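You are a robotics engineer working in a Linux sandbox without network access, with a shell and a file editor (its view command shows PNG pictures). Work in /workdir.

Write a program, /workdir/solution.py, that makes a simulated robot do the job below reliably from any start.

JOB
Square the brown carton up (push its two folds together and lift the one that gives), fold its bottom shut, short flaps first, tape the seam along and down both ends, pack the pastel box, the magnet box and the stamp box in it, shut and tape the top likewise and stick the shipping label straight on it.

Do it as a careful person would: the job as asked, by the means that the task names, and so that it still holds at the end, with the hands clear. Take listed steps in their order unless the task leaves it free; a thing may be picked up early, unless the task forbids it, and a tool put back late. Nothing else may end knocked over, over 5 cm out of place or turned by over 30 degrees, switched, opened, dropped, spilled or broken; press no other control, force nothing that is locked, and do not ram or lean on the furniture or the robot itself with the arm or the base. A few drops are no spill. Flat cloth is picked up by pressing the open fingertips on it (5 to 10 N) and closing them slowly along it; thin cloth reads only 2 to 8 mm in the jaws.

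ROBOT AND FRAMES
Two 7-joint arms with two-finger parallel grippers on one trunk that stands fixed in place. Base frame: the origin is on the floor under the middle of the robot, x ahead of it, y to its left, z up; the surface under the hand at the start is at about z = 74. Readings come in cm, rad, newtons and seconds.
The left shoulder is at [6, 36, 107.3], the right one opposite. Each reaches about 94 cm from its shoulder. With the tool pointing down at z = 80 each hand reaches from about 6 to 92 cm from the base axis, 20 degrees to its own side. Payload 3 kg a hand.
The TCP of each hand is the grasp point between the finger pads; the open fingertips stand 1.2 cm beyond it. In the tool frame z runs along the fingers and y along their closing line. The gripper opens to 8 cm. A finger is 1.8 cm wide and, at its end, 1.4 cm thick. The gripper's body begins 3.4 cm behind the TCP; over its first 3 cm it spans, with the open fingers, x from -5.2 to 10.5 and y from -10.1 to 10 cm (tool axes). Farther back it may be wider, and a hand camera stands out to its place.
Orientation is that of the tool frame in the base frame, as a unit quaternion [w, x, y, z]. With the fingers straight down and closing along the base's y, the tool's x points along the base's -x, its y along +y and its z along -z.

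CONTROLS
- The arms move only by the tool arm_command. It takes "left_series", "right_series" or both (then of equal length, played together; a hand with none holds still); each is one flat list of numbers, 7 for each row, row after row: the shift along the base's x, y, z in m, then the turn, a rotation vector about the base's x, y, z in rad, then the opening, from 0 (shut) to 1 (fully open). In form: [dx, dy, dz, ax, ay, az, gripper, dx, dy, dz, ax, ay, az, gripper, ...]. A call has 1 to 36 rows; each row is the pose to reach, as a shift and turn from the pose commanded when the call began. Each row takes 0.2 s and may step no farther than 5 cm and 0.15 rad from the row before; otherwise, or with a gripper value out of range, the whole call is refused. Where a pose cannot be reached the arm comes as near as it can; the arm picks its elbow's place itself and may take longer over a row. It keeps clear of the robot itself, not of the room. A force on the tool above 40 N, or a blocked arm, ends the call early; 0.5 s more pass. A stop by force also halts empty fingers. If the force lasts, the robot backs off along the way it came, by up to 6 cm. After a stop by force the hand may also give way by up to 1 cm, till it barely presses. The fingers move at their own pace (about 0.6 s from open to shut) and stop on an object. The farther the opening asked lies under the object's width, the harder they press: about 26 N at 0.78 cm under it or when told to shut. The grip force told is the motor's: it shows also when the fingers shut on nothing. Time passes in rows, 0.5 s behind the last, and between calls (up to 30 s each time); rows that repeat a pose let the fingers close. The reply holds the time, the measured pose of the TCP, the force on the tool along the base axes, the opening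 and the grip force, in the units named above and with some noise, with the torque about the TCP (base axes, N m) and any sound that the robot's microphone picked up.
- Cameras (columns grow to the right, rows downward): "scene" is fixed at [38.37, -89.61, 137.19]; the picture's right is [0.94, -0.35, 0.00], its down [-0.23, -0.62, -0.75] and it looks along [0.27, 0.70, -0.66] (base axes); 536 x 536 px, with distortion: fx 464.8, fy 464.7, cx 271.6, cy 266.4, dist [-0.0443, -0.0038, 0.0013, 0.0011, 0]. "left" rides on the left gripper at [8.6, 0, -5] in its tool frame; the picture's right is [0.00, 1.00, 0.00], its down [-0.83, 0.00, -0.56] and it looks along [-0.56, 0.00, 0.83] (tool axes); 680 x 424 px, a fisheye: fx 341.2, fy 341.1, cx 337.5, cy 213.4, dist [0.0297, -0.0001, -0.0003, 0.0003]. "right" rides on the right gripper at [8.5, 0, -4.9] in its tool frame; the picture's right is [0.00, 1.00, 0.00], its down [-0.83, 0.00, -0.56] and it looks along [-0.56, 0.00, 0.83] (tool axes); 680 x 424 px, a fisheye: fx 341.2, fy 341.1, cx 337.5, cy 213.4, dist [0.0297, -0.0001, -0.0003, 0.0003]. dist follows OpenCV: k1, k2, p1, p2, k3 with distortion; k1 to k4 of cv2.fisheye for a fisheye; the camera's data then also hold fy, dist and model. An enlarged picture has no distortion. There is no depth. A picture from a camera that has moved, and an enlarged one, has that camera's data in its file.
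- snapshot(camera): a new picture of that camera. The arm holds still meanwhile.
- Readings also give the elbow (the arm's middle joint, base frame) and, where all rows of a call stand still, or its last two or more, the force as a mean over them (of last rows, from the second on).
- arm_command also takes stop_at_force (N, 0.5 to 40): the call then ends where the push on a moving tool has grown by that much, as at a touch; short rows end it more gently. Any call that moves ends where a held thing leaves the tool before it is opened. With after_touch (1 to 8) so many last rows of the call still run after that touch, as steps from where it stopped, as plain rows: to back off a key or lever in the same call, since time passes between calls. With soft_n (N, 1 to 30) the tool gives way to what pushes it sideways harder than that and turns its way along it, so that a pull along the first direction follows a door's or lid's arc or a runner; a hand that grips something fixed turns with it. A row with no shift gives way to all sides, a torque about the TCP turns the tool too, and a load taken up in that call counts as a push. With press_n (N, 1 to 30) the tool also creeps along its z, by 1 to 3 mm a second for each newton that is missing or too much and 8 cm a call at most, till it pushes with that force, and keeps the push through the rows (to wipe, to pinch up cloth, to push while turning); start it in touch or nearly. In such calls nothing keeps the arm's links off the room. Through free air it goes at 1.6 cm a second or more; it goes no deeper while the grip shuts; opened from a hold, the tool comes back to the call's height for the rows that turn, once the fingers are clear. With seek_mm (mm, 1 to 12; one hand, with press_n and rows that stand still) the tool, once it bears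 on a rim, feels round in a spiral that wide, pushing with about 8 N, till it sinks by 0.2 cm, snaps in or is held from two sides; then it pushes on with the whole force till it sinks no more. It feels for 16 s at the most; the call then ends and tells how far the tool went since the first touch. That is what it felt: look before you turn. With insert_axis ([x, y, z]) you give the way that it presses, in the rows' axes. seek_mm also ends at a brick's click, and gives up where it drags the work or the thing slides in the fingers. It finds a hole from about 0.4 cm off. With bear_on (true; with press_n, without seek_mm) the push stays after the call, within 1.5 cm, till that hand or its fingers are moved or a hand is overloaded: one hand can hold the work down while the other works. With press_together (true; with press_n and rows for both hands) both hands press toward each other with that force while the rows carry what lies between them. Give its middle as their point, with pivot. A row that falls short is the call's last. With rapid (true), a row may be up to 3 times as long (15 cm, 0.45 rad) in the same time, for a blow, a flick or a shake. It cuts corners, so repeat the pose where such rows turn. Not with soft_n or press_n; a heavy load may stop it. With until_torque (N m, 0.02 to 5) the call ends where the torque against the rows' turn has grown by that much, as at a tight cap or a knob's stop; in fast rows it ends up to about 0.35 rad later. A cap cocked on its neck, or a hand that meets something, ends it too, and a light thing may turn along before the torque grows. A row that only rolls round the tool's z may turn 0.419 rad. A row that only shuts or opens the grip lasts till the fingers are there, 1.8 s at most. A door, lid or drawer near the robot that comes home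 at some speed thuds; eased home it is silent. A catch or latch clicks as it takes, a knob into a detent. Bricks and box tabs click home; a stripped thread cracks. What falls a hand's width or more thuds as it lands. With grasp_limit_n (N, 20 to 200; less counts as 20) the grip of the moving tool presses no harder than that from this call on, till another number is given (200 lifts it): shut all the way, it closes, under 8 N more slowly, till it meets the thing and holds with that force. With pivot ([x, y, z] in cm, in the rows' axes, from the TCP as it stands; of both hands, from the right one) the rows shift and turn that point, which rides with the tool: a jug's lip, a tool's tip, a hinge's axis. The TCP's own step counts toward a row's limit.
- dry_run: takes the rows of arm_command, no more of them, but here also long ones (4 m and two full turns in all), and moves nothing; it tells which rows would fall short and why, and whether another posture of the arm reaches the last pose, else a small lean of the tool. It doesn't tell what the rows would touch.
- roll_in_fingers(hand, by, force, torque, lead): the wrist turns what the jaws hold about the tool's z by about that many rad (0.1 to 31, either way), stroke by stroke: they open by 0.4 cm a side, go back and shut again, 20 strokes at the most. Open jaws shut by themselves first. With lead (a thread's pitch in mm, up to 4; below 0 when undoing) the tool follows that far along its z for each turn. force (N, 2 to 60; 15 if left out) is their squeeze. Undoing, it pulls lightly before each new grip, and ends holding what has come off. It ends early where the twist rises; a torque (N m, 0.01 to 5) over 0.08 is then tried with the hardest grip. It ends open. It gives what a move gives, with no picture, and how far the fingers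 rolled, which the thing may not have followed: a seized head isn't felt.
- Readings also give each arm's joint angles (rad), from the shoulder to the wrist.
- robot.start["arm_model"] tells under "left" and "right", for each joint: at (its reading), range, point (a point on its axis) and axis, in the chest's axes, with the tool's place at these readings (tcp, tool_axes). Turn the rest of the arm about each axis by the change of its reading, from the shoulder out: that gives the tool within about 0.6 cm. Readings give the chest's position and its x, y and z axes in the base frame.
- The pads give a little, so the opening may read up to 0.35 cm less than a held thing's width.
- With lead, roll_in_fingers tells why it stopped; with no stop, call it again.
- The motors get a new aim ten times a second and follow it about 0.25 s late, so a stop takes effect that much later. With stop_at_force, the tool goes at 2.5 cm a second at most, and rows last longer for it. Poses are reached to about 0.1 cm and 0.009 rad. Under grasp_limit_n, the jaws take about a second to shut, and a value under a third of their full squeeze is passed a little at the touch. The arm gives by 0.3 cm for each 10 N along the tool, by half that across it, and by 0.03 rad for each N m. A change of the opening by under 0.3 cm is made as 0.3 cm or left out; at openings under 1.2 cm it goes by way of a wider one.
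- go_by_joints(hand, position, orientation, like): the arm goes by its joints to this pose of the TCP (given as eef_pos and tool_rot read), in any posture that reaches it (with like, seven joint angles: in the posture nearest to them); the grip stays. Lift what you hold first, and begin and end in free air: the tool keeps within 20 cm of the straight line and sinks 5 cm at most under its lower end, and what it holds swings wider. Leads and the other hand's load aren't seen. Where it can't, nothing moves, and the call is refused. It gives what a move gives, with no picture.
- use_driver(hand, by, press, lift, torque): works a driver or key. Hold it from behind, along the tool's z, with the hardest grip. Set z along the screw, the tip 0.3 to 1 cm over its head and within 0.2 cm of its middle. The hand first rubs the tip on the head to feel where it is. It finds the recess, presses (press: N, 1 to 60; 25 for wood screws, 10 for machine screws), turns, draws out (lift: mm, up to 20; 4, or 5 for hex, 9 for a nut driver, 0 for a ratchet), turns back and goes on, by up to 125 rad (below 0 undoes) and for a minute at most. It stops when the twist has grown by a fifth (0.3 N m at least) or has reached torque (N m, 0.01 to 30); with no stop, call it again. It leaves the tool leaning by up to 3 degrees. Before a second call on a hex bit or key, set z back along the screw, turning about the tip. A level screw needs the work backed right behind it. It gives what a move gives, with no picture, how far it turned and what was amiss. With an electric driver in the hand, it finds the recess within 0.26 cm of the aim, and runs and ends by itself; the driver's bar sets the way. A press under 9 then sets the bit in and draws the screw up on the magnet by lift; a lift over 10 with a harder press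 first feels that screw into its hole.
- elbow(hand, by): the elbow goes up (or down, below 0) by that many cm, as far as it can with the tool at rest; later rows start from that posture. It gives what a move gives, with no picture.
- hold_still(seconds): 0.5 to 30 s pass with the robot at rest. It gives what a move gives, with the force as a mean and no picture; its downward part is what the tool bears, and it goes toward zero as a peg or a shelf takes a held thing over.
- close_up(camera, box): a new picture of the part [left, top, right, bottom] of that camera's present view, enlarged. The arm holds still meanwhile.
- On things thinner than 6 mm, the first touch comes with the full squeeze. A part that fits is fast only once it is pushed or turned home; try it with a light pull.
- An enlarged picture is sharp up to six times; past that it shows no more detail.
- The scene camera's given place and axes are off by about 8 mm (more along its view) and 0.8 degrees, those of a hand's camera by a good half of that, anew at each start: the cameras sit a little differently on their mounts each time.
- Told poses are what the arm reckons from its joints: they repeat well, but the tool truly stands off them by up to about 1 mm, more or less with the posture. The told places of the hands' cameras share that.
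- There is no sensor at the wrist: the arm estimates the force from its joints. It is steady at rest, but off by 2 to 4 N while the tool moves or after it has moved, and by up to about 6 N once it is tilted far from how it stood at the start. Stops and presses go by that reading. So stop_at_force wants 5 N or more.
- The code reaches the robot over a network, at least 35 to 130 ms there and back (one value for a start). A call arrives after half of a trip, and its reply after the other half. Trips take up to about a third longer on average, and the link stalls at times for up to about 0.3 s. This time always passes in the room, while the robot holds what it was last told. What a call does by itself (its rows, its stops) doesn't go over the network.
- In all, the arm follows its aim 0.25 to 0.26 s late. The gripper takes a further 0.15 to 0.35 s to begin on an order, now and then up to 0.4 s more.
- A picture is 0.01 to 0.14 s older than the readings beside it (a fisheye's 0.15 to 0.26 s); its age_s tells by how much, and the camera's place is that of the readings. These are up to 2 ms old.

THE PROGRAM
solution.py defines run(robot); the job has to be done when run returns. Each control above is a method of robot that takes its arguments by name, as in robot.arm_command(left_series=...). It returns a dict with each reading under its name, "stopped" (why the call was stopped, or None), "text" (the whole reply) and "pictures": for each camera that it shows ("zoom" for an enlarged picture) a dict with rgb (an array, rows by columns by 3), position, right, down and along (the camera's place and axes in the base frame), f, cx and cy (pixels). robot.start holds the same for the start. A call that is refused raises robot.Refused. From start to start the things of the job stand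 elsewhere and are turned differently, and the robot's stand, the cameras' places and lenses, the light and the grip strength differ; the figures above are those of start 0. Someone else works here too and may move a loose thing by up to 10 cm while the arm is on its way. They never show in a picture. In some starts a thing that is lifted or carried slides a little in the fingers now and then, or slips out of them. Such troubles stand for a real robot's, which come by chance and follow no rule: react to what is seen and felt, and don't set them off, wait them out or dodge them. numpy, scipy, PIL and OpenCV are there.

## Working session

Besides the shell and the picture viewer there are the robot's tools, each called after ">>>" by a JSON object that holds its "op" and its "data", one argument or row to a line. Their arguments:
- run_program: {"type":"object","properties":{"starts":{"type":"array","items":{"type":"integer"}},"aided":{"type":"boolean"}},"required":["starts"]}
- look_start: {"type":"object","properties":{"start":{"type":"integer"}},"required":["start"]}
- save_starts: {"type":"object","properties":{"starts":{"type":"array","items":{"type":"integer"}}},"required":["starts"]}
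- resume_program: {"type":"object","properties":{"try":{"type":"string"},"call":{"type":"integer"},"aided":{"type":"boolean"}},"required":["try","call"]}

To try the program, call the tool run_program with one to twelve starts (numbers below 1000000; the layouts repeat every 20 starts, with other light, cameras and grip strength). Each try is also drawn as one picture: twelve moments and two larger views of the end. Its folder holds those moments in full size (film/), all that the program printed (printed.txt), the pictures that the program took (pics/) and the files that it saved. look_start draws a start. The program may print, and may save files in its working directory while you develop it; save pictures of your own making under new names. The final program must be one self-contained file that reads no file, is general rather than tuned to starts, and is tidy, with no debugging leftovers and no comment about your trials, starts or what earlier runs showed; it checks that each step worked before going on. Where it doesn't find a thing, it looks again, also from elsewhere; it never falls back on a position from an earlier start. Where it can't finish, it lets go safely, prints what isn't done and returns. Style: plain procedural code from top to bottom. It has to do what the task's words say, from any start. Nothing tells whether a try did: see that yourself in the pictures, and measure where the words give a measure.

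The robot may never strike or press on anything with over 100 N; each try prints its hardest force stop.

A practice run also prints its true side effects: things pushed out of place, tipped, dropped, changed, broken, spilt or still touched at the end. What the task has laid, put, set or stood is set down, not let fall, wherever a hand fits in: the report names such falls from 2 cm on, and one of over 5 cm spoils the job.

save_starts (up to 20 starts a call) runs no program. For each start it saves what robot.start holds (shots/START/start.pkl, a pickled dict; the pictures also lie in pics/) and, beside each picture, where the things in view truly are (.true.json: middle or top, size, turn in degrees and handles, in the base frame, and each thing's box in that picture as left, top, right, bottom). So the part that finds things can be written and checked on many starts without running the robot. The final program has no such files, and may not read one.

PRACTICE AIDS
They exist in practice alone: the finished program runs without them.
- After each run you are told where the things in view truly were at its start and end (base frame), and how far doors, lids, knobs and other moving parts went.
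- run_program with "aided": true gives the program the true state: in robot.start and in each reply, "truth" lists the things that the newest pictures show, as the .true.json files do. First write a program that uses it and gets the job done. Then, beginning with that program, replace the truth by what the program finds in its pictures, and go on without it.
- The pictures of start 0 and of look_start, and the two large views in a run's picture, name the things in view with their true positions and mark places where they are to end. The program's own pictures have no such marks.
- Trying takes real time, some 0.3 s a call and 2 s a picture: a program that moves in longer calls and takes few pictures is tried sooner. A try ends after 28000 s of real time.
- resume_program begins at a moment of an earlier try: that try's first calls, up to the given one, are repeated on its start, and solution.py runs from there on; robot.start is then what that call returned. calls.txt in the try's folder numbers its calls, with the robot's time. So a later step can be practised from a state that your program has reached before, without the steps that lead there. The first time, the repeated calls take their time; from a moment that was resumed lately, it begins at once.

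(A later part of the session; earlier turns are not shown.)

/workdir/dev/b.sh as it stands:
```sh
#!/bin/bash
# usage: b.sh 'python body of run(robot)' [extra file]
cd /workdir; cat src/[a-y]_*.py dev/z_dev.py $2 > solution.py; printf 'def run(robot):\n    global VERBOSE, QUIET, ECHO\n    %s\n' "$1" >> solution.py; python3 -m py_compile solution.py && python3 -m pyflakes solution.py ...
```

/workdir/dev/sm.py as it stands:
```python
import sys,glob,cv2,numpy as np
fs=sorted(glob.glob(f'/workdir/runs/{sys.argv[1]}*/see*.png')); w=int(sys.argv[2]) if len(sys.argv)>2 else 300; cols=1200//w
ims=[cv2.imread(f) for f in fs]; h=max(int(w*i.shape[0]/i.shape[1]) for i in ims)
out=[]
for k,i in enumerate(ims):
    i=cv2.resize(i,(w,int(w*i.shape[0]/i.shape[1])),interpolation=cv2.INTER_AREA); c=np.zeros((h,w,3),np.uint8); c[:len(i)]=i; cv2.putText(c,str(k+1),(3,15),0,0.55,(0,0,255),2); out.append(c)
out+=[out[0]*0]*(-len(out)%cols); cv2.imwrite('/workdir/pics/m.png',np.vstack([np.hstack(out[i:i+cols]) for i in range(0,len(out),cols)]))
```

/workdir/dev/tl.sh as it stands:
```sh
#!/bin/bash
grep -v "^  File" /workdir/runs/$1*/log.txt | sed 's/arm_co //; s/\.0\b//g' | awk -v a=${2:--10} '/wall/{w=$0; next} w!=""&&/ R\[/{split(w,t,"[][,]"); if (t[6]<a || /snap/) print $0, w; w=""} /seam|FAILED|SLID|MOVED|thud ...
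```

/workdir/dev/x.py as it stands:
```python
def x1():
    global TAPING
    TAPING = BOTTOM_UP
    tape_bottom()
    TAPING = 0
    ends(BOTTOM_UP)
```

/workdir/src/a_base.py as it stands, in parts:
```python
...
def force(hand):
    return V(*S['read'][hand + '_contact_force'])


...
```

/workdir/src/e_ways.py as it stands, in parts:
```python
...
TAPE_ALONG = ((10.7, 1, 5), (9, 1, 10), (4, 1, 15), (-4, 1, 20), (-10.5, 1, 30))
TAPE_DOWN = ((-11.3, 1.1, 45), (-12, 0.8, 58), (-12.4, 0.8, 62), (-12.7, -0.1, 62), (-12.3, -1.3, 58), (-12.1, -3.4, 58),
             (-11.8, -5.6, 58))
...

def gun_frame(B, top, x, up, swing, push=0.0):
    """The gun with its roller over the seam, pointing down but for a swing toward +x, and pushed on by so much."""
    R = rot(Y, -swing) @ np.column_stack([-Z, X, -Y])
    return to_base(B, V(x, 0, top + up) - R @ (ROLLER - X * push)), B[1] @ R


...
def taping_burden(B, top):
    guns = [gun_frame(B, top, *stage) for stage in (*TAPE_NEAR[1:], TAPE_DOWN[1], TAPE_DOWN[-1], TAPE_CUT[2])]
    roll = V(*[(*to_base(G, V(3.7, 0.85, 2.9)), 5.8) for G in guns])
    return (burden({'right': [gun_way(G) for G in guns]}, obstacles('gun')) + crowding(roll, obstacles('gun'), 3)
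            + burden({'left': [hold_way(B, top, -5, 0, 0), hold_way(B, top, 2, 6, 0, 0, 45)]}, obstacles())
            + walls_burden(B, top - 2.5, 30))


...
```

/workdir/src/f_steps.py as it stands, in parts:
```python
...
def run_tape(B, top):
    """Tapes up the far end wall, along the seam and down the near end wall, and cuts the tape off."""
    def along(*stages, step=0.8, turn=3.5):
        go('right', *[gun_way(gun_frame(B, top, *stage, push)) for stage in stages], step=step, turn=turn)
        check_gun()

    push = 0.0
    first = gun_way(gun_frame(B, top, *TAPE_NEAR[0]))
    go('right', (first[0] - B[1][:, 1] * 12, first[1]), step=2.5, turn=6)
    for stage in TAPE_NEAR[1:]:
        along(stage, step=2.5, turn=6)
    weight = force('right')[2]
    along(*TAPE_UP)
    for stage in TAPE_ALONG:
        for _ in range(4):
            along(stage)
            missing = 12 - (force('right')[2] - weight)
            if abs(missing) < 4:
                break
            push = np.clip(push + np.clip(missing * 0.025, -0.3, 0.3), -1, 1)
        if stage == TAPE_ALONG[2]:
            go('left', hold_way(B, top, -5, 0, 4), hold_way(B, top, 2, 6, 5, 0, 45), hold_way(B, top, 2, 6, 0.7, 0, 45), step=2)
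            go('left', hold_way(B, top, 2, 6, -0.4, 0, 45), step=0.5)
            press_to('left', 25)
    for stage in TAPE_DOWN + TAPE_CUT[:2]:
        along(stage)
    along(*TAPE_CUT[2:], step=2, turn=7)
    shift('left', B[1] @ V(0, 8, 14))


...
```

View /workdir/pics/m.png

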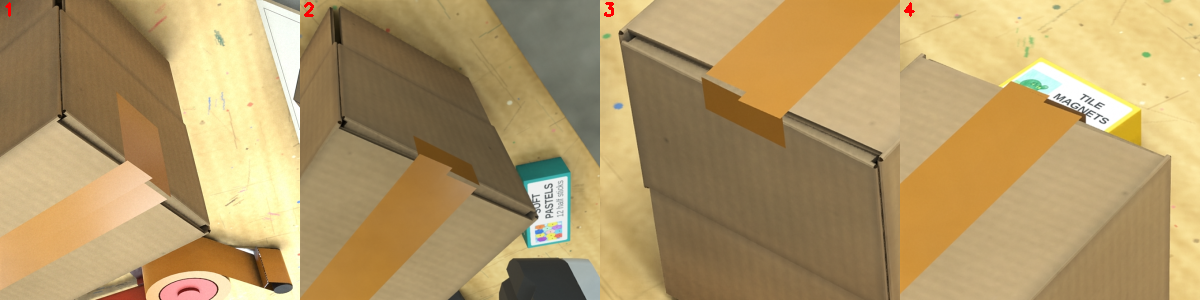

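```bash
cd /workdir; python3 - <<'EOF'
p='src/e_ways.py'; s=open(p).read()
old=s[s.index("TAPE_DOWN = "):s.index("def gun_frame")]
s=s.replace(old,'''TAPE_ROUND = ((-11.3, 1.1, 45), (-12, 0.8, 58), (-12.4, 0.8, 62), (-13.1, -0.1, 62), (-13.2, -1.5, 60))
TAPE_CUT = ((-13, -5.2, 58), (-13.5, -5.2, 22), (-18, -4.6, 22), (-18, 12, 22))


''')
s=s.replace("TAPE_DOWN[1], TAPE_DOWN[-1], TAPE_CUT[2]","TAPE_ROUND[1], TAPE_CUT[0], TAPE_CUT[2]")
open(p,'w').write(s)
p='src/f_steps.py'; s=open(p).read()
s=s.replace('''    for stage in TAPE_DOWN + TAPE_CUT[:2]:
        along(stage)
''','''    along(*TAPE_ROUND)
    weight = force('right')
    for x in np.arange(-12.5, -10.9, 0.3):
        along((x, -1.5, 58))
        if (weight - force('right')) @ B[1][:, 0] > 6:
            break
    along((x + 0.3, -5.2, 58), *TAPE_CUT[:2])
''')
open(p,'w').write(s)
EOF
dev/b.sh 'VERBOSE=True; ECHO=False; dev_run(robot,[x1]*6,"065_start8",5,5)' dev/x.py
```

```text
(no output)
```

>>> {"op": "resume_program", "data": {
  "try": "065_start8",
  "call": 147,
  "aided": true
}}

```text
start 8: the program ran to its end; ended at 361 s after 75 calls; force stops 0; side effects: none; picture: runs/070_start8/film.png
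truly, at the start (base frame, cm): brown carton middle [66.4, -23.8, 74.2], turned -80.0 degrees; pastel box middle [49.0, -0.8, 75.3], turned -114.0 degrees; brown carton inside top [62.0, -24.5, 81.8], turned -80.0 degrees; magnet box middle [82.3, -2.8, 75.6], turned -77.0 degrees; stamp box middle [66.1, -5.0, 75.8], turned -25.0 degrees; shipping label middle [68.6, 13.4, 81.5], turned -100.0 degrees; brown carton left bottom flap middle [57.4, -21.8, 74.8], turned to 0.0 degrees (shut 90.0, open 0.0); brown carton front bottom flap middle [57.6, -25.3, 74.2], turned to 0.0 degrees (shut 90.0, open 0.0); brown carton back bottom flap middle [60.2, -40.1, 75.1], turned to 0.0 degrees (shut 90.0, open 0.0); brown carton left wall middle [65.7, -20.3, 74.8], turned to 2.0 degrees (shut 90.0, open 0.0); brown carton right bottom flap middle [61.2, -43.5, 74.4], turned to -0.0 degrees (shut 90.0, open 0.0); brown carton back wall middle [69.0, -38.5, 75.1], turned to 178.0 degrees (shut 90.0, open 0.0); brown carton right wall middle [69.6, -42.0, 74.4], turned to 2.0 degrees (shut 90.0, open 0.0); brown carton left top flap middle [74.1, -18.8, 74.8], turned to 0.0 degrees (shut 90.0, open 0.0); brown carton front top flap middle [75.1, -22.2, 74.2], turned to 0.0 degrees (shut 90.0, open 0.0); brown carton back top flap middle [77.7, -37.0, 75.1], turned to 0.0 degrees (shut 90.0, open 0.0)
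truly, at the end (base frame, cm): brown carton middle [55.5, -16.6, 86.6], turned -161.0 degrees; pastel box middle [49.0, -0.8, 75.3], turned -114.0 degrees; brown carton inside top [58.0, -23.8, 91.1], turned -161.0 degrees; magnet box middle [82.3, -2.8, 75.6], turned -77.0 degrees; stamp box middle [66.1, -4.6, 75.8], turned -27.0 degrees; shipping label middle [68.6, 13.4, 81.5], turned -100.0 degrees; brown carton left bottom flap middle [64.6, -21.5, 91.0], turned to 94.4 degrees (shut 90.0, open 0.0); brown carton right bottom flap middle [50.7, -26.4, 90.9], turned to 96.5 degrees (shut 90.0, open 0.0); brown carton right wall middle [47.0, -27.5, 86.6], turned to 87.4 degrees (shut 90.0, open 0.0); brown carton left wall middle [68.3, -20.4, 86.6], turned to 87.4 degrees (shut 90.0, open 0.0); brown carton front bottom flap middle [56.7, -20.2, 91.7], turned to 90.4 degrees (shut 90.0, open 0.0); brown carton back bottom flap middle [58.6, -27.7, 91.7], turned to 90.4 degrees (shut 90.0, open 0.0); label feeder middle [71.1, 13.0, 77.7], turned -100.0 degrees; brown carton right top flap middle [47.0, -27.5, 78.2], turned to -0.0 degrees (shut 90.0, open 0.0); brown carton left top flap middle [68.3, -20.4, 78.2], turned to 0.0 degrees (shut 90.0, open 0.0); brown carton back wall middle [59.8, -31.3, 86.6], turned to 92.6 degrees (shut 90.0, open 0.0)
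truly, parts that move: brown carton left bottom flap turns from 90 (shut) to 0 (open) degrees: 0 at the start, 0 to 94.5 on the way, 94.4 at the end; brown carton front bottom flap turns from 90 (shut) to 0 (open) degrees: 0 at the start, 0 to 90.4 on the way, 90.4 at the end; brown carton back bottom flap turns from 90 (shut) to 0 (open) degrees: 0 at the start, 0 to 90.5 on the way, 90.4 at the end; brown carton left wall turns from 90 (shut) to 0 (open) degrees: 2 at the start, 2 to 87.5 on the way, 87.4 at the end; brown carton right bottom flap turns from 90 (shut) to 0 (open) degrees: -0 at the start, -0 to 96.6 on the way, 96.5 at the end; brown carton back wall turns from 90 (shut) to 0 (open) degrees: 178 at the start, 92.5 to 178 on the way, 92.6 at the end; brown carton right wall turns from 90 (shut) to 0 (open) degrees: 2 at the start, 2 to 87.5 on the way, 87.4 at the end; brown carton left top flap turns from 90 (shut) to 0 (open) degrees: 0 at the start, 0 to 0 on the way, 0 at the end
== end at call 222 t=361
```

```bash
cd /workdir; dev/tl.sh 070; python3 dev/sm.py 070 300
```

```text
 #189 R[41.4,-28.9,110.6]F[-3,-3,-2]w2.2 rip, rip wall [0.2,7.51,12.6] roller [-10.08,-0.03,1.17] 
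 #190 R[31.3,-32.2,102.4]F[-3,-3,-9]w2.2 wall [0.23,7.61,12.6] roller [-13.13,0.05,-1.56] 
 #191 R[32.2,-31.9,102.9]F[-10,-6,-9]w2.2 rip wall [0.2,7.51,12.6] roller [-12.8,0.06,-1.86] 
 #192 R[40.7,-29.2,105.1]F[-12,-6,-2]w2.2 rip wall [0.3,7.48,12.6] roller [-14.03,-0.04,-5.23] 
 #193 R[36.6,-30.5,122.1]F[-2,-2,-10]w2.2 snap wall [0.3,7.48,12.6] roller [-17.94,-0.03,11.88] 
 #195 R[58.9,-62.7,79]F[0,0,-5]w2.2 wall [0.3,7.48,12.6] roller [-17.94,-0.02,11.77] 
 #207 seam_covered: True
```

View /workdir/pics/m.png

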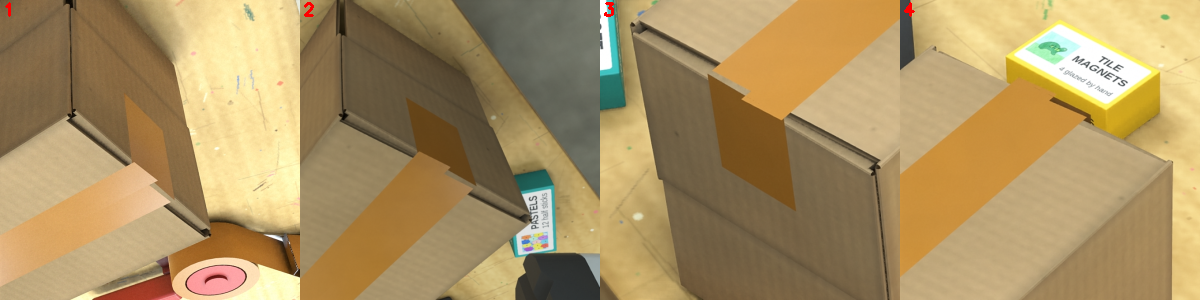

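```bash
cd /workdir; wc -l src/*.py; ls dev; ls runs | tail -5; cat dev/final.sh; cat dev/b.sh
```

```text
  274 src/a_base.py
  243 src/b_see.py
  166 src/c_find.py
   77 src/d_clear.py
  295 src/e_ways.py
  566 src/f_steps.py
   16 src/z_run.py
 1637 total
b.sh
cal.pkl
e1.py
e10.py
e11.py
e12.py
e13.py
e14.py
e15.py
e16.py
e17.py
e18.py
e19.py
e2.py
e20.py
e21.py
e22.py
e23.py
e24.py
e25.py
e26.py
e27.py
e28.py
e29.py
e3.py
e30.py
e31.py
e32.py
e33.py
e34.py
e35.py
e4.py
e5.py
e6.py
e7.py
e8.py
e9.py
final.sh
h.py
k1.py
k2.py
k3.py
k4.py
k5.py
k6.py
kin.py
lay.py
lay2.py
layouts.pkl
lg.sh
lib.py
mk.sh
mont.py
ov.py
p1.py
s1.py
sites.pkl
sm.py
steps.py
t1.py
t2.py
t3.py
tl.sh
util.py
v1.py
v2.py
v3.py
v4.py
v5.py
v6.py
v7.py
v8.py
v9.py
w1.py
w2.py
w3.py
w4.py
w5.py
x.py
z_dev.py
066_start8
067_start8
068_start8
069_start8
070_start8
#!/bin/bash
cd /workdir; cat src/[a-z]_*.py > solution.py; python3 -m py_compile solution.py && python3 -m pyflakes solution.py 2>/dev/null | head; wc -l solution.py
#!/bin/bash
# usage: b.sh 'python body of run(robot)' [extra file]
cd /workdir; cat src/[a-y]_*.py dev/z_dev.py $2 > solution.py; printf 'def run(robot):\n    global VERBOSE, QUIET, ECHO\n    %s\n' "$1" >> solution.py; python3 -m py_compile solution.py && python3 -m pyflakes solution.py 2>/dev/null | head
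```

```bash
cd /workdir; cat src/f_steps.py | head -520
```

```text
# ---------------------------------------------------------------- steps that recur

HIGH = TABLE + 35           # a height at which the hands pass over everything
CARRYING = TABLE + 25       # and one at which a box or the tape gun does
ALL_ROUND = [down(yaw) @ rot(Y, lean) for yaw in range(0, 360, 45) for lean in (-20, 0, 20)]


def part(ways, first, last=None):
    return {hand: points[first:last] for hand, points in ways.items()}


def play(ways, doing, **options):
    need(move(ways, **options), 'a hand was stopped while ' + doing)


def overhead(hand, way, height=HIGH):
    """A way point raised to a height, and drawn toward the shoulder as far as the reach demands."""
    p, R = V(*way[0][:2], max(way[0][2], height)), way[1]
    inward = unit((SHOULDER * V(1, dict(SIDES)[hand], 1) - p) * V(1, 1, 0))
    p = min((p + inward * d for d in range(0, 13, 2)), key=lambda q: max(posture(hand, q, R)[0], 2.5))
    return (p,) + tuple(way[1:])


def rise(*hands):
    low = {h: [raised(aim(h), 4), overhead(h, aim(h))] for h in hands if aim(h)[0][2] < HIGH - 4}
    if low:
        move(low)


def hover(ways):
    """Brings the hands over their first way points, high above the work."""
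    rise(*ways)
    for hand, points in ways.items():
        fly(hand, overhead(hand, points[0]))


def approach(ways):
    """Brings the hands to their first way points from above; tells whether they got there untouched."""
    hover(ways)
    move({h: [raised(points[0], 4)] for h, points in ways.items()})
    return move(part(ways, 0, 1), stop_at_force=12)


def carry(hand, p, R):
    """Takes what a hand holds over the work to above a pose, turning it the way round that the wrist allows."""
    start, held = aim(hand)
    q = posture(hand, *overhead(hand, (p, R), CARRYING))[1]
    roll = 0 if q is None else dict(SIDES)[hand] * np.degrees(q[6] - S['read'][hand + '_joint angles'][6])
    turn = roll + wrap(azimuth(R[:, 1]) - azimuth(held[:, 1]) - roll)
    steps = np.linspace(0, 1, 1 + int(max(abs(turn) / 20, np.linalg.norm((p - start)[:2]) / 6)))
    path = [(start + (p - start) * t * V(1, 1, 0), rot(Z, turn * t) @ held) for t in steps] + [(p, R)]
    return go(hand, overhead(hand, path[0], TABLE + 13), *[overhead(hand, way, CARRYING) for way in path], step=3, turn=7)


def look_from_home():
    hover(home_ways(*S['carton'][:2]))
    return [snap(hand) for hand in HANDS]


def look_around(yaw, tilt, x, z):
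    """A picture from each hand, over its own half of the table."""
    rise(*HANDS)
    for (hand, s), y in zip(SIDES, (6, -42)):
        fly(hand, (V(x, y, z), rot(Z, s * yaw) @ rot(Y, tilt) @ down(0), 8))
    return [snap(hand) for hand in HANDS]


def search(find, what, pictures=()):
    """Looks for a thing, from one further place after another until it is found."""
    found = find(pictures) if pictures else None
    for view in ((0, 20, 50, 118), (0, 25, 60, 114), (0, 10, 42, 114), (40, 15, 52, 114)):
        if found is None:
            pictures = list(pictures[-2:]) + look_around(*view)
            found = find(pictures)
    need(found is not None, what + ' was not found')
    return found


def look_at_carton(top, flaps, angle=None):
    """Books where the standing carton is; returns its frame, the angle of its walls and its flaps."""
    def find(pictures):
        q, fill = find_standing(pictures, S['carton'], top, flaps, angle)
        return q if fill > 0.45 else None

    S['pictures'] = look_from_home()
    q = search(find, 'the standing carton', S['pictures'])
    S['carton'] = q[:3]
    return site(*q[:3]), q[3], q[4:]


def press_to(hand, newtons):
    for _ in range(4):
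        missing = newtons - force(hand)[2]
        if missing > 3:
            shift(hand, -Z * min(0.4, missing * 0.025))


def drag_path(start, goal, burden_at):
    """A curve between two places on the table that keeps a thing clear of the others."""
    def path(bow):
        return [start + (goal - start) * t + V(*bow, 0) * 4 * t * (1 - t) for t in np.linspace(0, 1, 9)]
    return path(climb(lambda bow: -sum(burden_at(site(*q)) for q in path(bow)) - 0.05 * bow @ bow, (0, 0), V(3, 3), 3)[0])


def drag(path, blocks, height, grips, opening, newtons, hands=HANDS):
    """Presses the fingertips on a thing and takes it along a path; grips are rotations in the thing's frame."""
    def way(place, up):
        return tips_at(site(*place), Z * (height + up), R, opening)

    choices = []
    for hand in hands:
        for R in grips:
            choices.append((burden({hand: [way(place, 0) for place in path[::4]]}, blocks, 1.2), hand, R))
    _, hand, R = min(choices, key=lambda choice: choice[0])
    if approach({hand: [way(path[0], 0.8)]}):
        go(hand, way(path[0], -0.1), step=0.3)
        press_to(hand, newtons + 1)
        up = to_base(aim(hand), Z * TIP)[2] - TABLE - height
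        go(hand, *[way(place, up) for place in path[1:]], step=1.2, turn=4)
    shift(hand, Z * 6)


def slide_carton(burden_at, yaw, top, flaps, walls):
    """Slides the carton between both hands to where the next step is easy, and returns its frame."""
    B = site(*S['carton'])
    for _ in range(3):
        path = [site(*place) for place in best_slide(burden_at, S['carton'], yaw, walls)]
        if approach(pair(lambda s: [wall_way(B, s, *walls, 1.8)])):
            move(pair(lambda s: [wall_way(B, s, *walls, -0.3)]), step=0.6)
            if move(pair(lambda s: [wall_way(A, s, *walls, -0.3) for A in path[1:]]), step=1.2, turn=5):
                B = path[-1]
        S['carton'] = V(*(pos('left') + pos('right'))[:2] / 2, azimuth(pos('left') - pos('right')) - 90)
        move(pair(lambda s: [wall_way(site(*S['carton']), s, walls[0] + up, walls[1], 2.5) for up in (0, 8)]))
        B, _, flaps = look_at_carton(top, flaps)
        if burden_at(B) < burden_at(path[-1]) + 3 and abs(wrap(S['carton'][2] - plan_of(path[-1])[2])) < 8:
            return B, flaps
    raise Failed('the carton could not be slid to its place')


# ---------------------------------------------------------------- the job

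def survey():
    rise(*HANDS)
    pictures = [p for view in ((0, 20, 50, 118), (50, 10, 50, 110), (-90, 10, 50, 108)) for p in look_around(*view)]
    learn_cast(pictures)
    calibrate(pictures)
    S['table'] = find_table(pictures)
    S['card'] = search(find_card, 'the instruction card', pictures)
    S['gun'] = S['gun rest'] = search(find_gun, 'the tape gun', pictures)
    S['label'] = search(find_label, 'the label', pictures)
    S['boxes'] = {name: search(lambda seen: find_box(seen, name), 'the ' + name, pictures) for name in BOXES}
    S['carton'] = search(find_flat, 'the flat carton', pictures)


def look_at_lying():
    def find(pictures):
        q, fill = find_lying(pictures, S['carton'])
        return q if fill > 0.6 else None

    q = search(find, 'the lying carton', look_from_home())
    S['carton'] = q[:3]
    return site(*q[:3]), q[3]


def open_carton():
    """Draws the flat carton clear of the other things, pushes its folds together and lifts one."""
    drags = 0
    for _ in range(8):
        F, angle = look_at_lying()
        if angle > 45:
            S['angle'] = angle
            return
        goal = best_place(opening_burden, S['carton'], 0)
        if drags < 4 and opening_burden(F) > opening_burden(site(*goal)) + 1.5:
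            drags += 1
            path = drag_path(S['carton'], goal, lambda B: room_burden(B, FLAT, (1,), 10))
            drag(path, obstacles(), 1.25, (down(90), down(-90)), 8, 10)
            S['carton'] = goal
            continue
        ways = fold_ways(F, angle)
        if approach(ways):
            move(part(ways, 1), step=1.0)
        move({h: [(aim(h)[0] + F[1] @ V(0, s * 1.0, 0.5),), (aim(h)[0] + F[1] @ V(0, s * 2, 8),)] for h, s in SIDES}, step=2)
    raise Failed('the flat carton did not open')


def stand_up():
    """Stands the opened carton on its top flaps."""
    F, angle = site(*S['carton']), S['angle']
    goal = best_place(lambda B: standing_burden(F, B), S['carton'], 80)
    ways = stand_up_ways(F, angle, site(*goal))
    approach(ways)
    play(part(ways, 1, 3), 'reaching for a flap', step=2)
    grip('left', 0)
    need(width('left') > 0.15, 'the flap was missed')
    play(part(ways, 3, -1), 'standing the carton up', step=2.5, turn=6)
    go('left', ways['left'][-1], step=0.7)
    grip('left', 4)
    shift('left', -7 * aim('left')[1][:, 2])
    S['carton'] = goal


def square_up():
    """Bends the standing carton past square and back, and sets it down where its flaps are easy to fold."""
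    angle = 65
    for _ in range(6):
        B, angle, _ = look_at_carton(BOTTOM_UP, UPRIGHT, angle)
        start = S['carton']
        wall, goal = (1, best_place(folding_burden, start, 60)) if angle > 76 else (-1, start)
        if abs(angle - 90) < 6 and abs(goal[2] - start[2]) < 8 and folding_burden(B) < folding_burden(site(*goal)) + 1.5:
            return
        stages = [(site(*(start + (goal - start) * t)), angle) for t in np.linspace(0, 1, 6)]
        stages += [(site(*goal), a) for a in (*np.linspace(angle, 140, 8), *np.linspace(140, 90, 6))]
        if (approach(pair(lambda s: [pinch_way(B, s, wall, angle, back=4, opening=4)]))
                and move(pair(lambda s: [pinch_way(B, s, wall, angle, opening=4)]), stop_at_force=10)):
            move({h: [(None, None, 0)] for h in HANDS})
            if min(width(h) for h in HANDS) > 0.15:
                move(pair(lambda s: [pinch_way(A, s, wall, a, lift=0.5) for A, a in stages] + [pinch_way(site(*goal), s, wall, 90)]),
                     step=1.5, turn=5)
                S['carton'], angle = goal, 90
        move({h: [(None, None, 4)] for h in HANDS})
        move({h: [(aim(h)[0] - 5 * aim(h)[1][:, 2],)] for h in HANDS})
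    raise Failed('the carton did not stay square')


def crease(ways, seconds):
    """Bends flaps, holds them so that the folds set, and leaves them by the last three way points."""
    if approach(ways) and move(part(ways, 1, -3), step=1.5):
        wait(seconds)
        move(part(ways, -3), step=1.5)


def fold_short_flaps(top, flaps):
    B = site(*S['carton'])
    for _ in range(3):
        crease(short_flap_ways(B, top, max(0, -min(flaps[2:]))), 5)
        B, _, flaps = look_at_carton(top, (*flaps[:2], 90, 90))
        if min(flaps[2:]) > 50:
            return flaps
    raise Failed('the short flaps did not stay folded')


def fold_bottom():
    flaps = fold_short_flaps(BOTTOM_UP, UPRIGHT)
    S['flaps'] = slide_carton(lambda B: taping_burden(B, BOTTOM_UP), 18, BOTTOM_UP, flaps, BOTTOM_WALLS)[1]


def hold_shut(B, top, flaps):
    """Shuts the long flaps with both hands and leaves the left one holding them down."""
    ways = shut_long_ways(B, top, np.clip(min(flaps[:2]), -5, 40))
    approach(ways)
    play(part(ways, 1), 'shutting the long flaps', step=1.5)
    press_to('right', 14)
    go('left', flap_way((to_base(B, X * 4.5), B[1]), 1, (7.67, top - 0.2), 45, 5, gap=3), hold_way(B, top, -4, 3, 10))
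    go('left', hold_way(B, top, -5, 2.5, 4.5), hold_way(B, top, -5, 0.8, 2), hold_way(B, top, -5, 0, 0.6), step=1.2)
    go('left', hold_way(B, top, -5, 0, -0.3), step=0.5)
    press_to('left', 22)
    go('right', raised(aim('right'), 3), (aim('right')[0] + B[1] @ V(0, -10, 14),))


def check_gun():
    if width('right') < 1.5:
        raise Slipped('the tape gun slipped out of the fingers')


def take_gun(top):
    """Takes the tape gun by its handle and lifts it over its resting place; first draws it clear if need be."""
    rest = gun_way(site(*S['gun rest']))
    blocks = obstacles('gun') + [(site(*S['carton']), (*-HALF, 0), (*HALF, top + 3))]
    for attempt in range(6):
        G = site(*S['gun'])
        hover({'right': [(to_base(G, V(-10 - 3 * (attempt % 3), 0, 0)), G[1] @ down(0), 5)]})
        place = find_gun([snap('right')])
        if place is None:
            continue
        S['gun'], G = place, site(*place)
        way, back = gun_way(G, 5), V(*(S['gun rest'] - place)[:2], 0)
        if np.linalg.norm(back) > 4 and burden({'right': [way]}, blocks, 1.5) > 1.5:
            back *= min(1, 12 / np.linalg.norm(back))
            hub = V(*to_base(G, HUB)[:2], place[2])
            drag([hub + back * t for t in np.linspace(0, 1, 9)], blocks, HUB[2], ALL_ROUND, 3.5, 9, ['right'])
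            S['gun'] = place + back
            continue
        go('right', raised(way, 12), raised(way, 3))
        if go('right', way, stop_at_force=8):
            grip('right', 0)
            if abs(width('right') - 2.15) < 0.4:
                shift('right', Z * 3, step=0.7)
                carry('right', *rest[:2])
                return check_gun()
        grip('right', 5)
    raise Failed('the tape gun could not be taken')


def return_gun():
    way = gun_way(site(*S['gun rest']))
    go('right', raised(way, 22), raised(way, 2), step=3, turn=6)
    check_gun()
    go('right', raised(way, -0.6), step=0.5, stop_at_force=6)
    grip('right', 5)
    shift('right', Z * 10)
    S['gun'] = S['gun rest']


def run_tape(B, top):
    """Tapes up the far end wall, along the seam and down the near end wall, and cuts the tape off."""
    def along(*stages, step=0.8, turn=3.5):
        go('right', *[gun_way(gun_frame(B, top, *stage, push)) for stage in stages], step=step, turn=turn)
        check_gun()

    push = 0.0
    first = gun_way(gun_frame(B, top, *TAPE_NEAR[0]))
    go('right', (first[0] - B[1][:, 1] * 12, first[1]), step=2.5, turn=6)
    for stage in TAPE_NEAR[1:]:
        along(stage, step=2.5, turn=6)
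    weight = force('right')[2]
    along(*TAPE_UP)
    for stage in TAPE_ALONG:
        for _ in range(4):
            along(stage)
            missing = 12 - (force('right')[2] - weight)
            if abs(missing) < 4:
                break
            push = np.clip(push + np.clip(missing * 0.025, -0.3, 0.3), -1, 1)
        if stage == TAPE_ALONG[2]:
            go('left', hold_way(B, top, -5, 0, 4), hold_way(B, top, 2, 6, 5, 0, 45), hold_way(B, top, 2, 6, 0.7, 0, 45), step=2)
            go('left', hold_way(B, top, 2, 6, -0.4, 0, 45), step=0.5)
            press_to('left', 25)
    along(*TAPE_ROUND)
    weight = force('right')
    for x in np.arange(-12.5, -10.9, 0.3):
        along((x, -1.5, 58))
        if (weight - force('right')) @ B[1][:, 0] > 6:
            break
    along((x + 0.3, -5.2, 58), *TAPE_CUT[:2])
    along(*TAPE_CUT[2:], step=2, turn=7)
    shift('left', B[1] @ V(0, 8, 14))


def seal(top):
    """Shuts the long flaps and tapes them, anew if the tape gun slips or the tape leaves a gap."""
    taped = False
    for _ in range(5):
        B, slipped = site(*S['carton']), False
        try:
            if not taped:
                hold_shut(B, top, S['flaps'])
            take_gun(top)
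            if not taped:
                run_tape(B, top)
            return_gun()
        except Slipped:
            slipped = True
            grip('right', 5)
            S['gun'] = search(find_gun, 'the tape gun')
        B, _, S['flaps'] = look_at_carton(top, SHUT)
        taped = np.mean(S['flaps'][:2]) > 66 and seam_covered(S['pictures'], B, top)
        if taped and not slipped:
            return
    raise Failed('the seam could not be taped')


def tape_bottom():
    seal(BOTTOM_UP)


def turn_over():
    B = slide_carton(tumbling_burden, -10, BOTTOM_UP, SHUT, BOTTOM_WALLS)[0]
    approach(tumble_ways(B, 0))
    for turned in (0, 90):
        ways = tumble_ways(B, turned)
        play(part(ways, 0, 1), 'reaching for the walls')
        play(part(ways, 1, 2), 'taking hold of the carton', step=0.6)
        play(part(ways, 2, -2), 'turning the carton over', step=2.5)
        play(part(ways, -2), 'setting the carton down', step=0.6)
    move(pair(lambda s: [tumble_way(B, s, (-4, 8.9), 180, 4, 12, 45)]))
    S['flaps'] = look_at_carton(TOP_UP, UPRIGHT)[2]


def draw_box_clear(name, flaps):
    """Draws a box over the table if it is awkward to take where it lies; tells whether it did."""
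    B, (start, size) = site(*S['carton']), S['boxes'][name]
    blocks, carton = obstacles(name) + carton_blocks(B, flaps), carton_blocks(B)

    def room(A):
        balls = outline_balls(A, size[:2] / 2, (1,))
        return (3 * crowding(balls, blocks, 1.2) + 3 * max(0.0, S['table'][0] + 1.5 - balls[:, 0].min()) ** 2
                + 3 * max(0.0, balls[:, 1].max() + 1.5 - S['table'][2]) ** 2)

    def ease(q):
        return -(box_grasp(name, q, carton)[0] + sum(room(site(*(start + (q - start) * t))) for t in (0.33, 0.67, 1))
                 + 0.01 * np.hypot(*(q - start)[:2]) ** 2 + 0.001 * (q[2] - start[2]) ** 2)

    here = box_grasp(name, start, carton)[0]
    if here < 2:
        return False
    tries = [start + V(r * cos(a), r * sin(a), 0) for r in (4, 9) for a in range(0, 360, 45)]
    goal = climb(ease, max(tries, key=ease), V(2, 2, 15), 2)[0]
    if box_grasp(name, goal, carton)[0] > here - 1:
        return False
    drag(drag_path(start, goal, room), blocks, size[2], ALL_ROUND, 1.6, 7)
    S['boxes'][name] = goal, size
    return True


def look_for_box(name, pictures=()):
    S['boxes'][name] = search(lambda seen: find_box(seen, name), 'the ' + name, pictures)


def open_top():
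    """Slides the carton to where it is packed, makes room about it and bends its flaps out of the way."""
    B, flaps = slide_carton(packing_burden, 60, TOP_UP, S['flaps'], OPEN_WALLS)
    S['caution'] = 1.7
    for name in 2 * list(BOXES):
        if box_grasp(name, S['boxes'][name][0], carton_blocks(B))[0] > 2:
            look_for_box(name)
            draw_box_clear(name, flaps)
    for _ in range(3):
        B, _, flaps = look_at_carton(TOP_UP, flaps)
        if max(flaps[:2]) < -45:
            S['flaps'] = flaps
            return
        crease(splay_long_ways(B), 2)
        crease(splay_short_ways(B), 0.5)
        flaps = SPLAYED
    raise Failed('the long flaps did not stay bent out')


def take_box(name):
    """Looks at a box from close by and lifts it; tells whether it is in the fingers."""
    place, size = S['boxes'][name]
    carton = carton_blocks(site(*S['carton']), S['flaps'])
    way = box_grasp(name, place, carton)[1]
    hover({'left': [way[:2] + (8,)], 'right': home_ways(*(S['carton'][:2] - V(0, 5)))['right']})
    go('left', raised(way, 19)[:2])
    found = find_box([snap('left')], name, place)
    if found is None or np.hypot(*(found[0] - place)[:2]) > 2:
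        return False
    S['boxes'][name] = found
    way = box_grasp(name, found[0], carton)[1]
    go('left', raised(way, 4))
    if go('left', way, stop_at_force=8):
        grip('left', 0)
        if np.abs(width('left') - size[1:] + 0.1).min() < 0.5 and shift('left', Z * 3, step=1):
            return True
    grip('left', way[2])
    S['caution'] += 0.5
    return False


def lower_box(p, R):
    """Lowers the left hand's box toward a pose till it rests."""
    go('left', (V(*p[:2], TABLE + 15.5), R), step=2.5)
    for _ in range(2):
        if width('left') > 2 and go('left', (p, R), step=1, stop_at_force=8):
            return


def put_box(name):
    """Sets the held box down in the carton, in its middle if there is room, or else where it was."""
    size, source = S['boxes'][name][1], raised(aim('left'), -3.2)
    highest = TABLE + 10.1 + width('left') - size[1] + 0.3
    place = find_standing([snap('right')], S['carton'], TOP_UP, S['flaps'])[0][:3]
    if np.hypot(*(place - S['carton'])[:2]) > 0.8 or abs(place[2] - S['carton'][2]) > 3:
        S['carton'] = place
    for p, R in [packing_way(site(*S['carton']), x)[:2] for x in (0, 6, -6)] + [source]:
        if width('left') > 2 and carry('left', p, R):
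            lower_box(p, R)
            if pos('left')[2] < highest:
                break
    need(width('left') < 2 or pos('left')[2] < highest, 'the %s could not be carried' % name)
    grip('left', width('left') + 1.2)
    go('left', (V(*aim('left')[0][:2], CARRYING),), step=2.5)


def pack():
    for name in BOXES:
        for _ in range(8):
            if not draw_box_clear(name, S['flaps']) and take_box(name):
                put_box(name)
                B, _, S['flaps'] = look_at_carton(TOP_UP, S['flaps'])
                if shows_inside(S['pictures'], B, name):
                    break
            look_for_box(name)
        else:
            raise Failed('the %s could not be packed' % name)
        del S['boxes'][name]
        S['caution'] = 1.7


def fold_top():
    flaps = fold_short_flaps(TOP_UP, S['flaps'])
    for _ in range(3):
        crease(raise_long_ways(site(*S['carton']), flaps), 3)
        flaps = look_at_carton(TOP_UP, (35, 35, 90, 90))[2]
        if min(flaps[:2]) > 5:
            S['flaps'] = slide_carton(lambda B: taping_burden(B, TOP_UP), 18, TOP_UP, flaps, TOP_WALLS)[1]
            return
    raise Failed('the long flaps did not stay folded')


def tape_top():
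    seal(TOP_UP)


def take_label():
    """Draws the label off its feeder with the left hand."""
    for _ in range(4):
        L = site(*S['label'])
        hover({'left': [(to_base(L, X * -8), L[1] @ down(0), 8)], 'right': [(V(35, -58, HIGH), down(40), 8)]})
        S['label'] = search(find_label, 'the label', [snap('left')])
        ways = peel_ways(site(*S['label']))
        if approach(ways) and move(part(ways, 1, 2), stop_at_force=8):
            move(part(ways, 2, 5), step=0.15)
            grip('left', 0)
            if move(part(ways, 5), step=0.9):
                return
        grip('left', 4)
```

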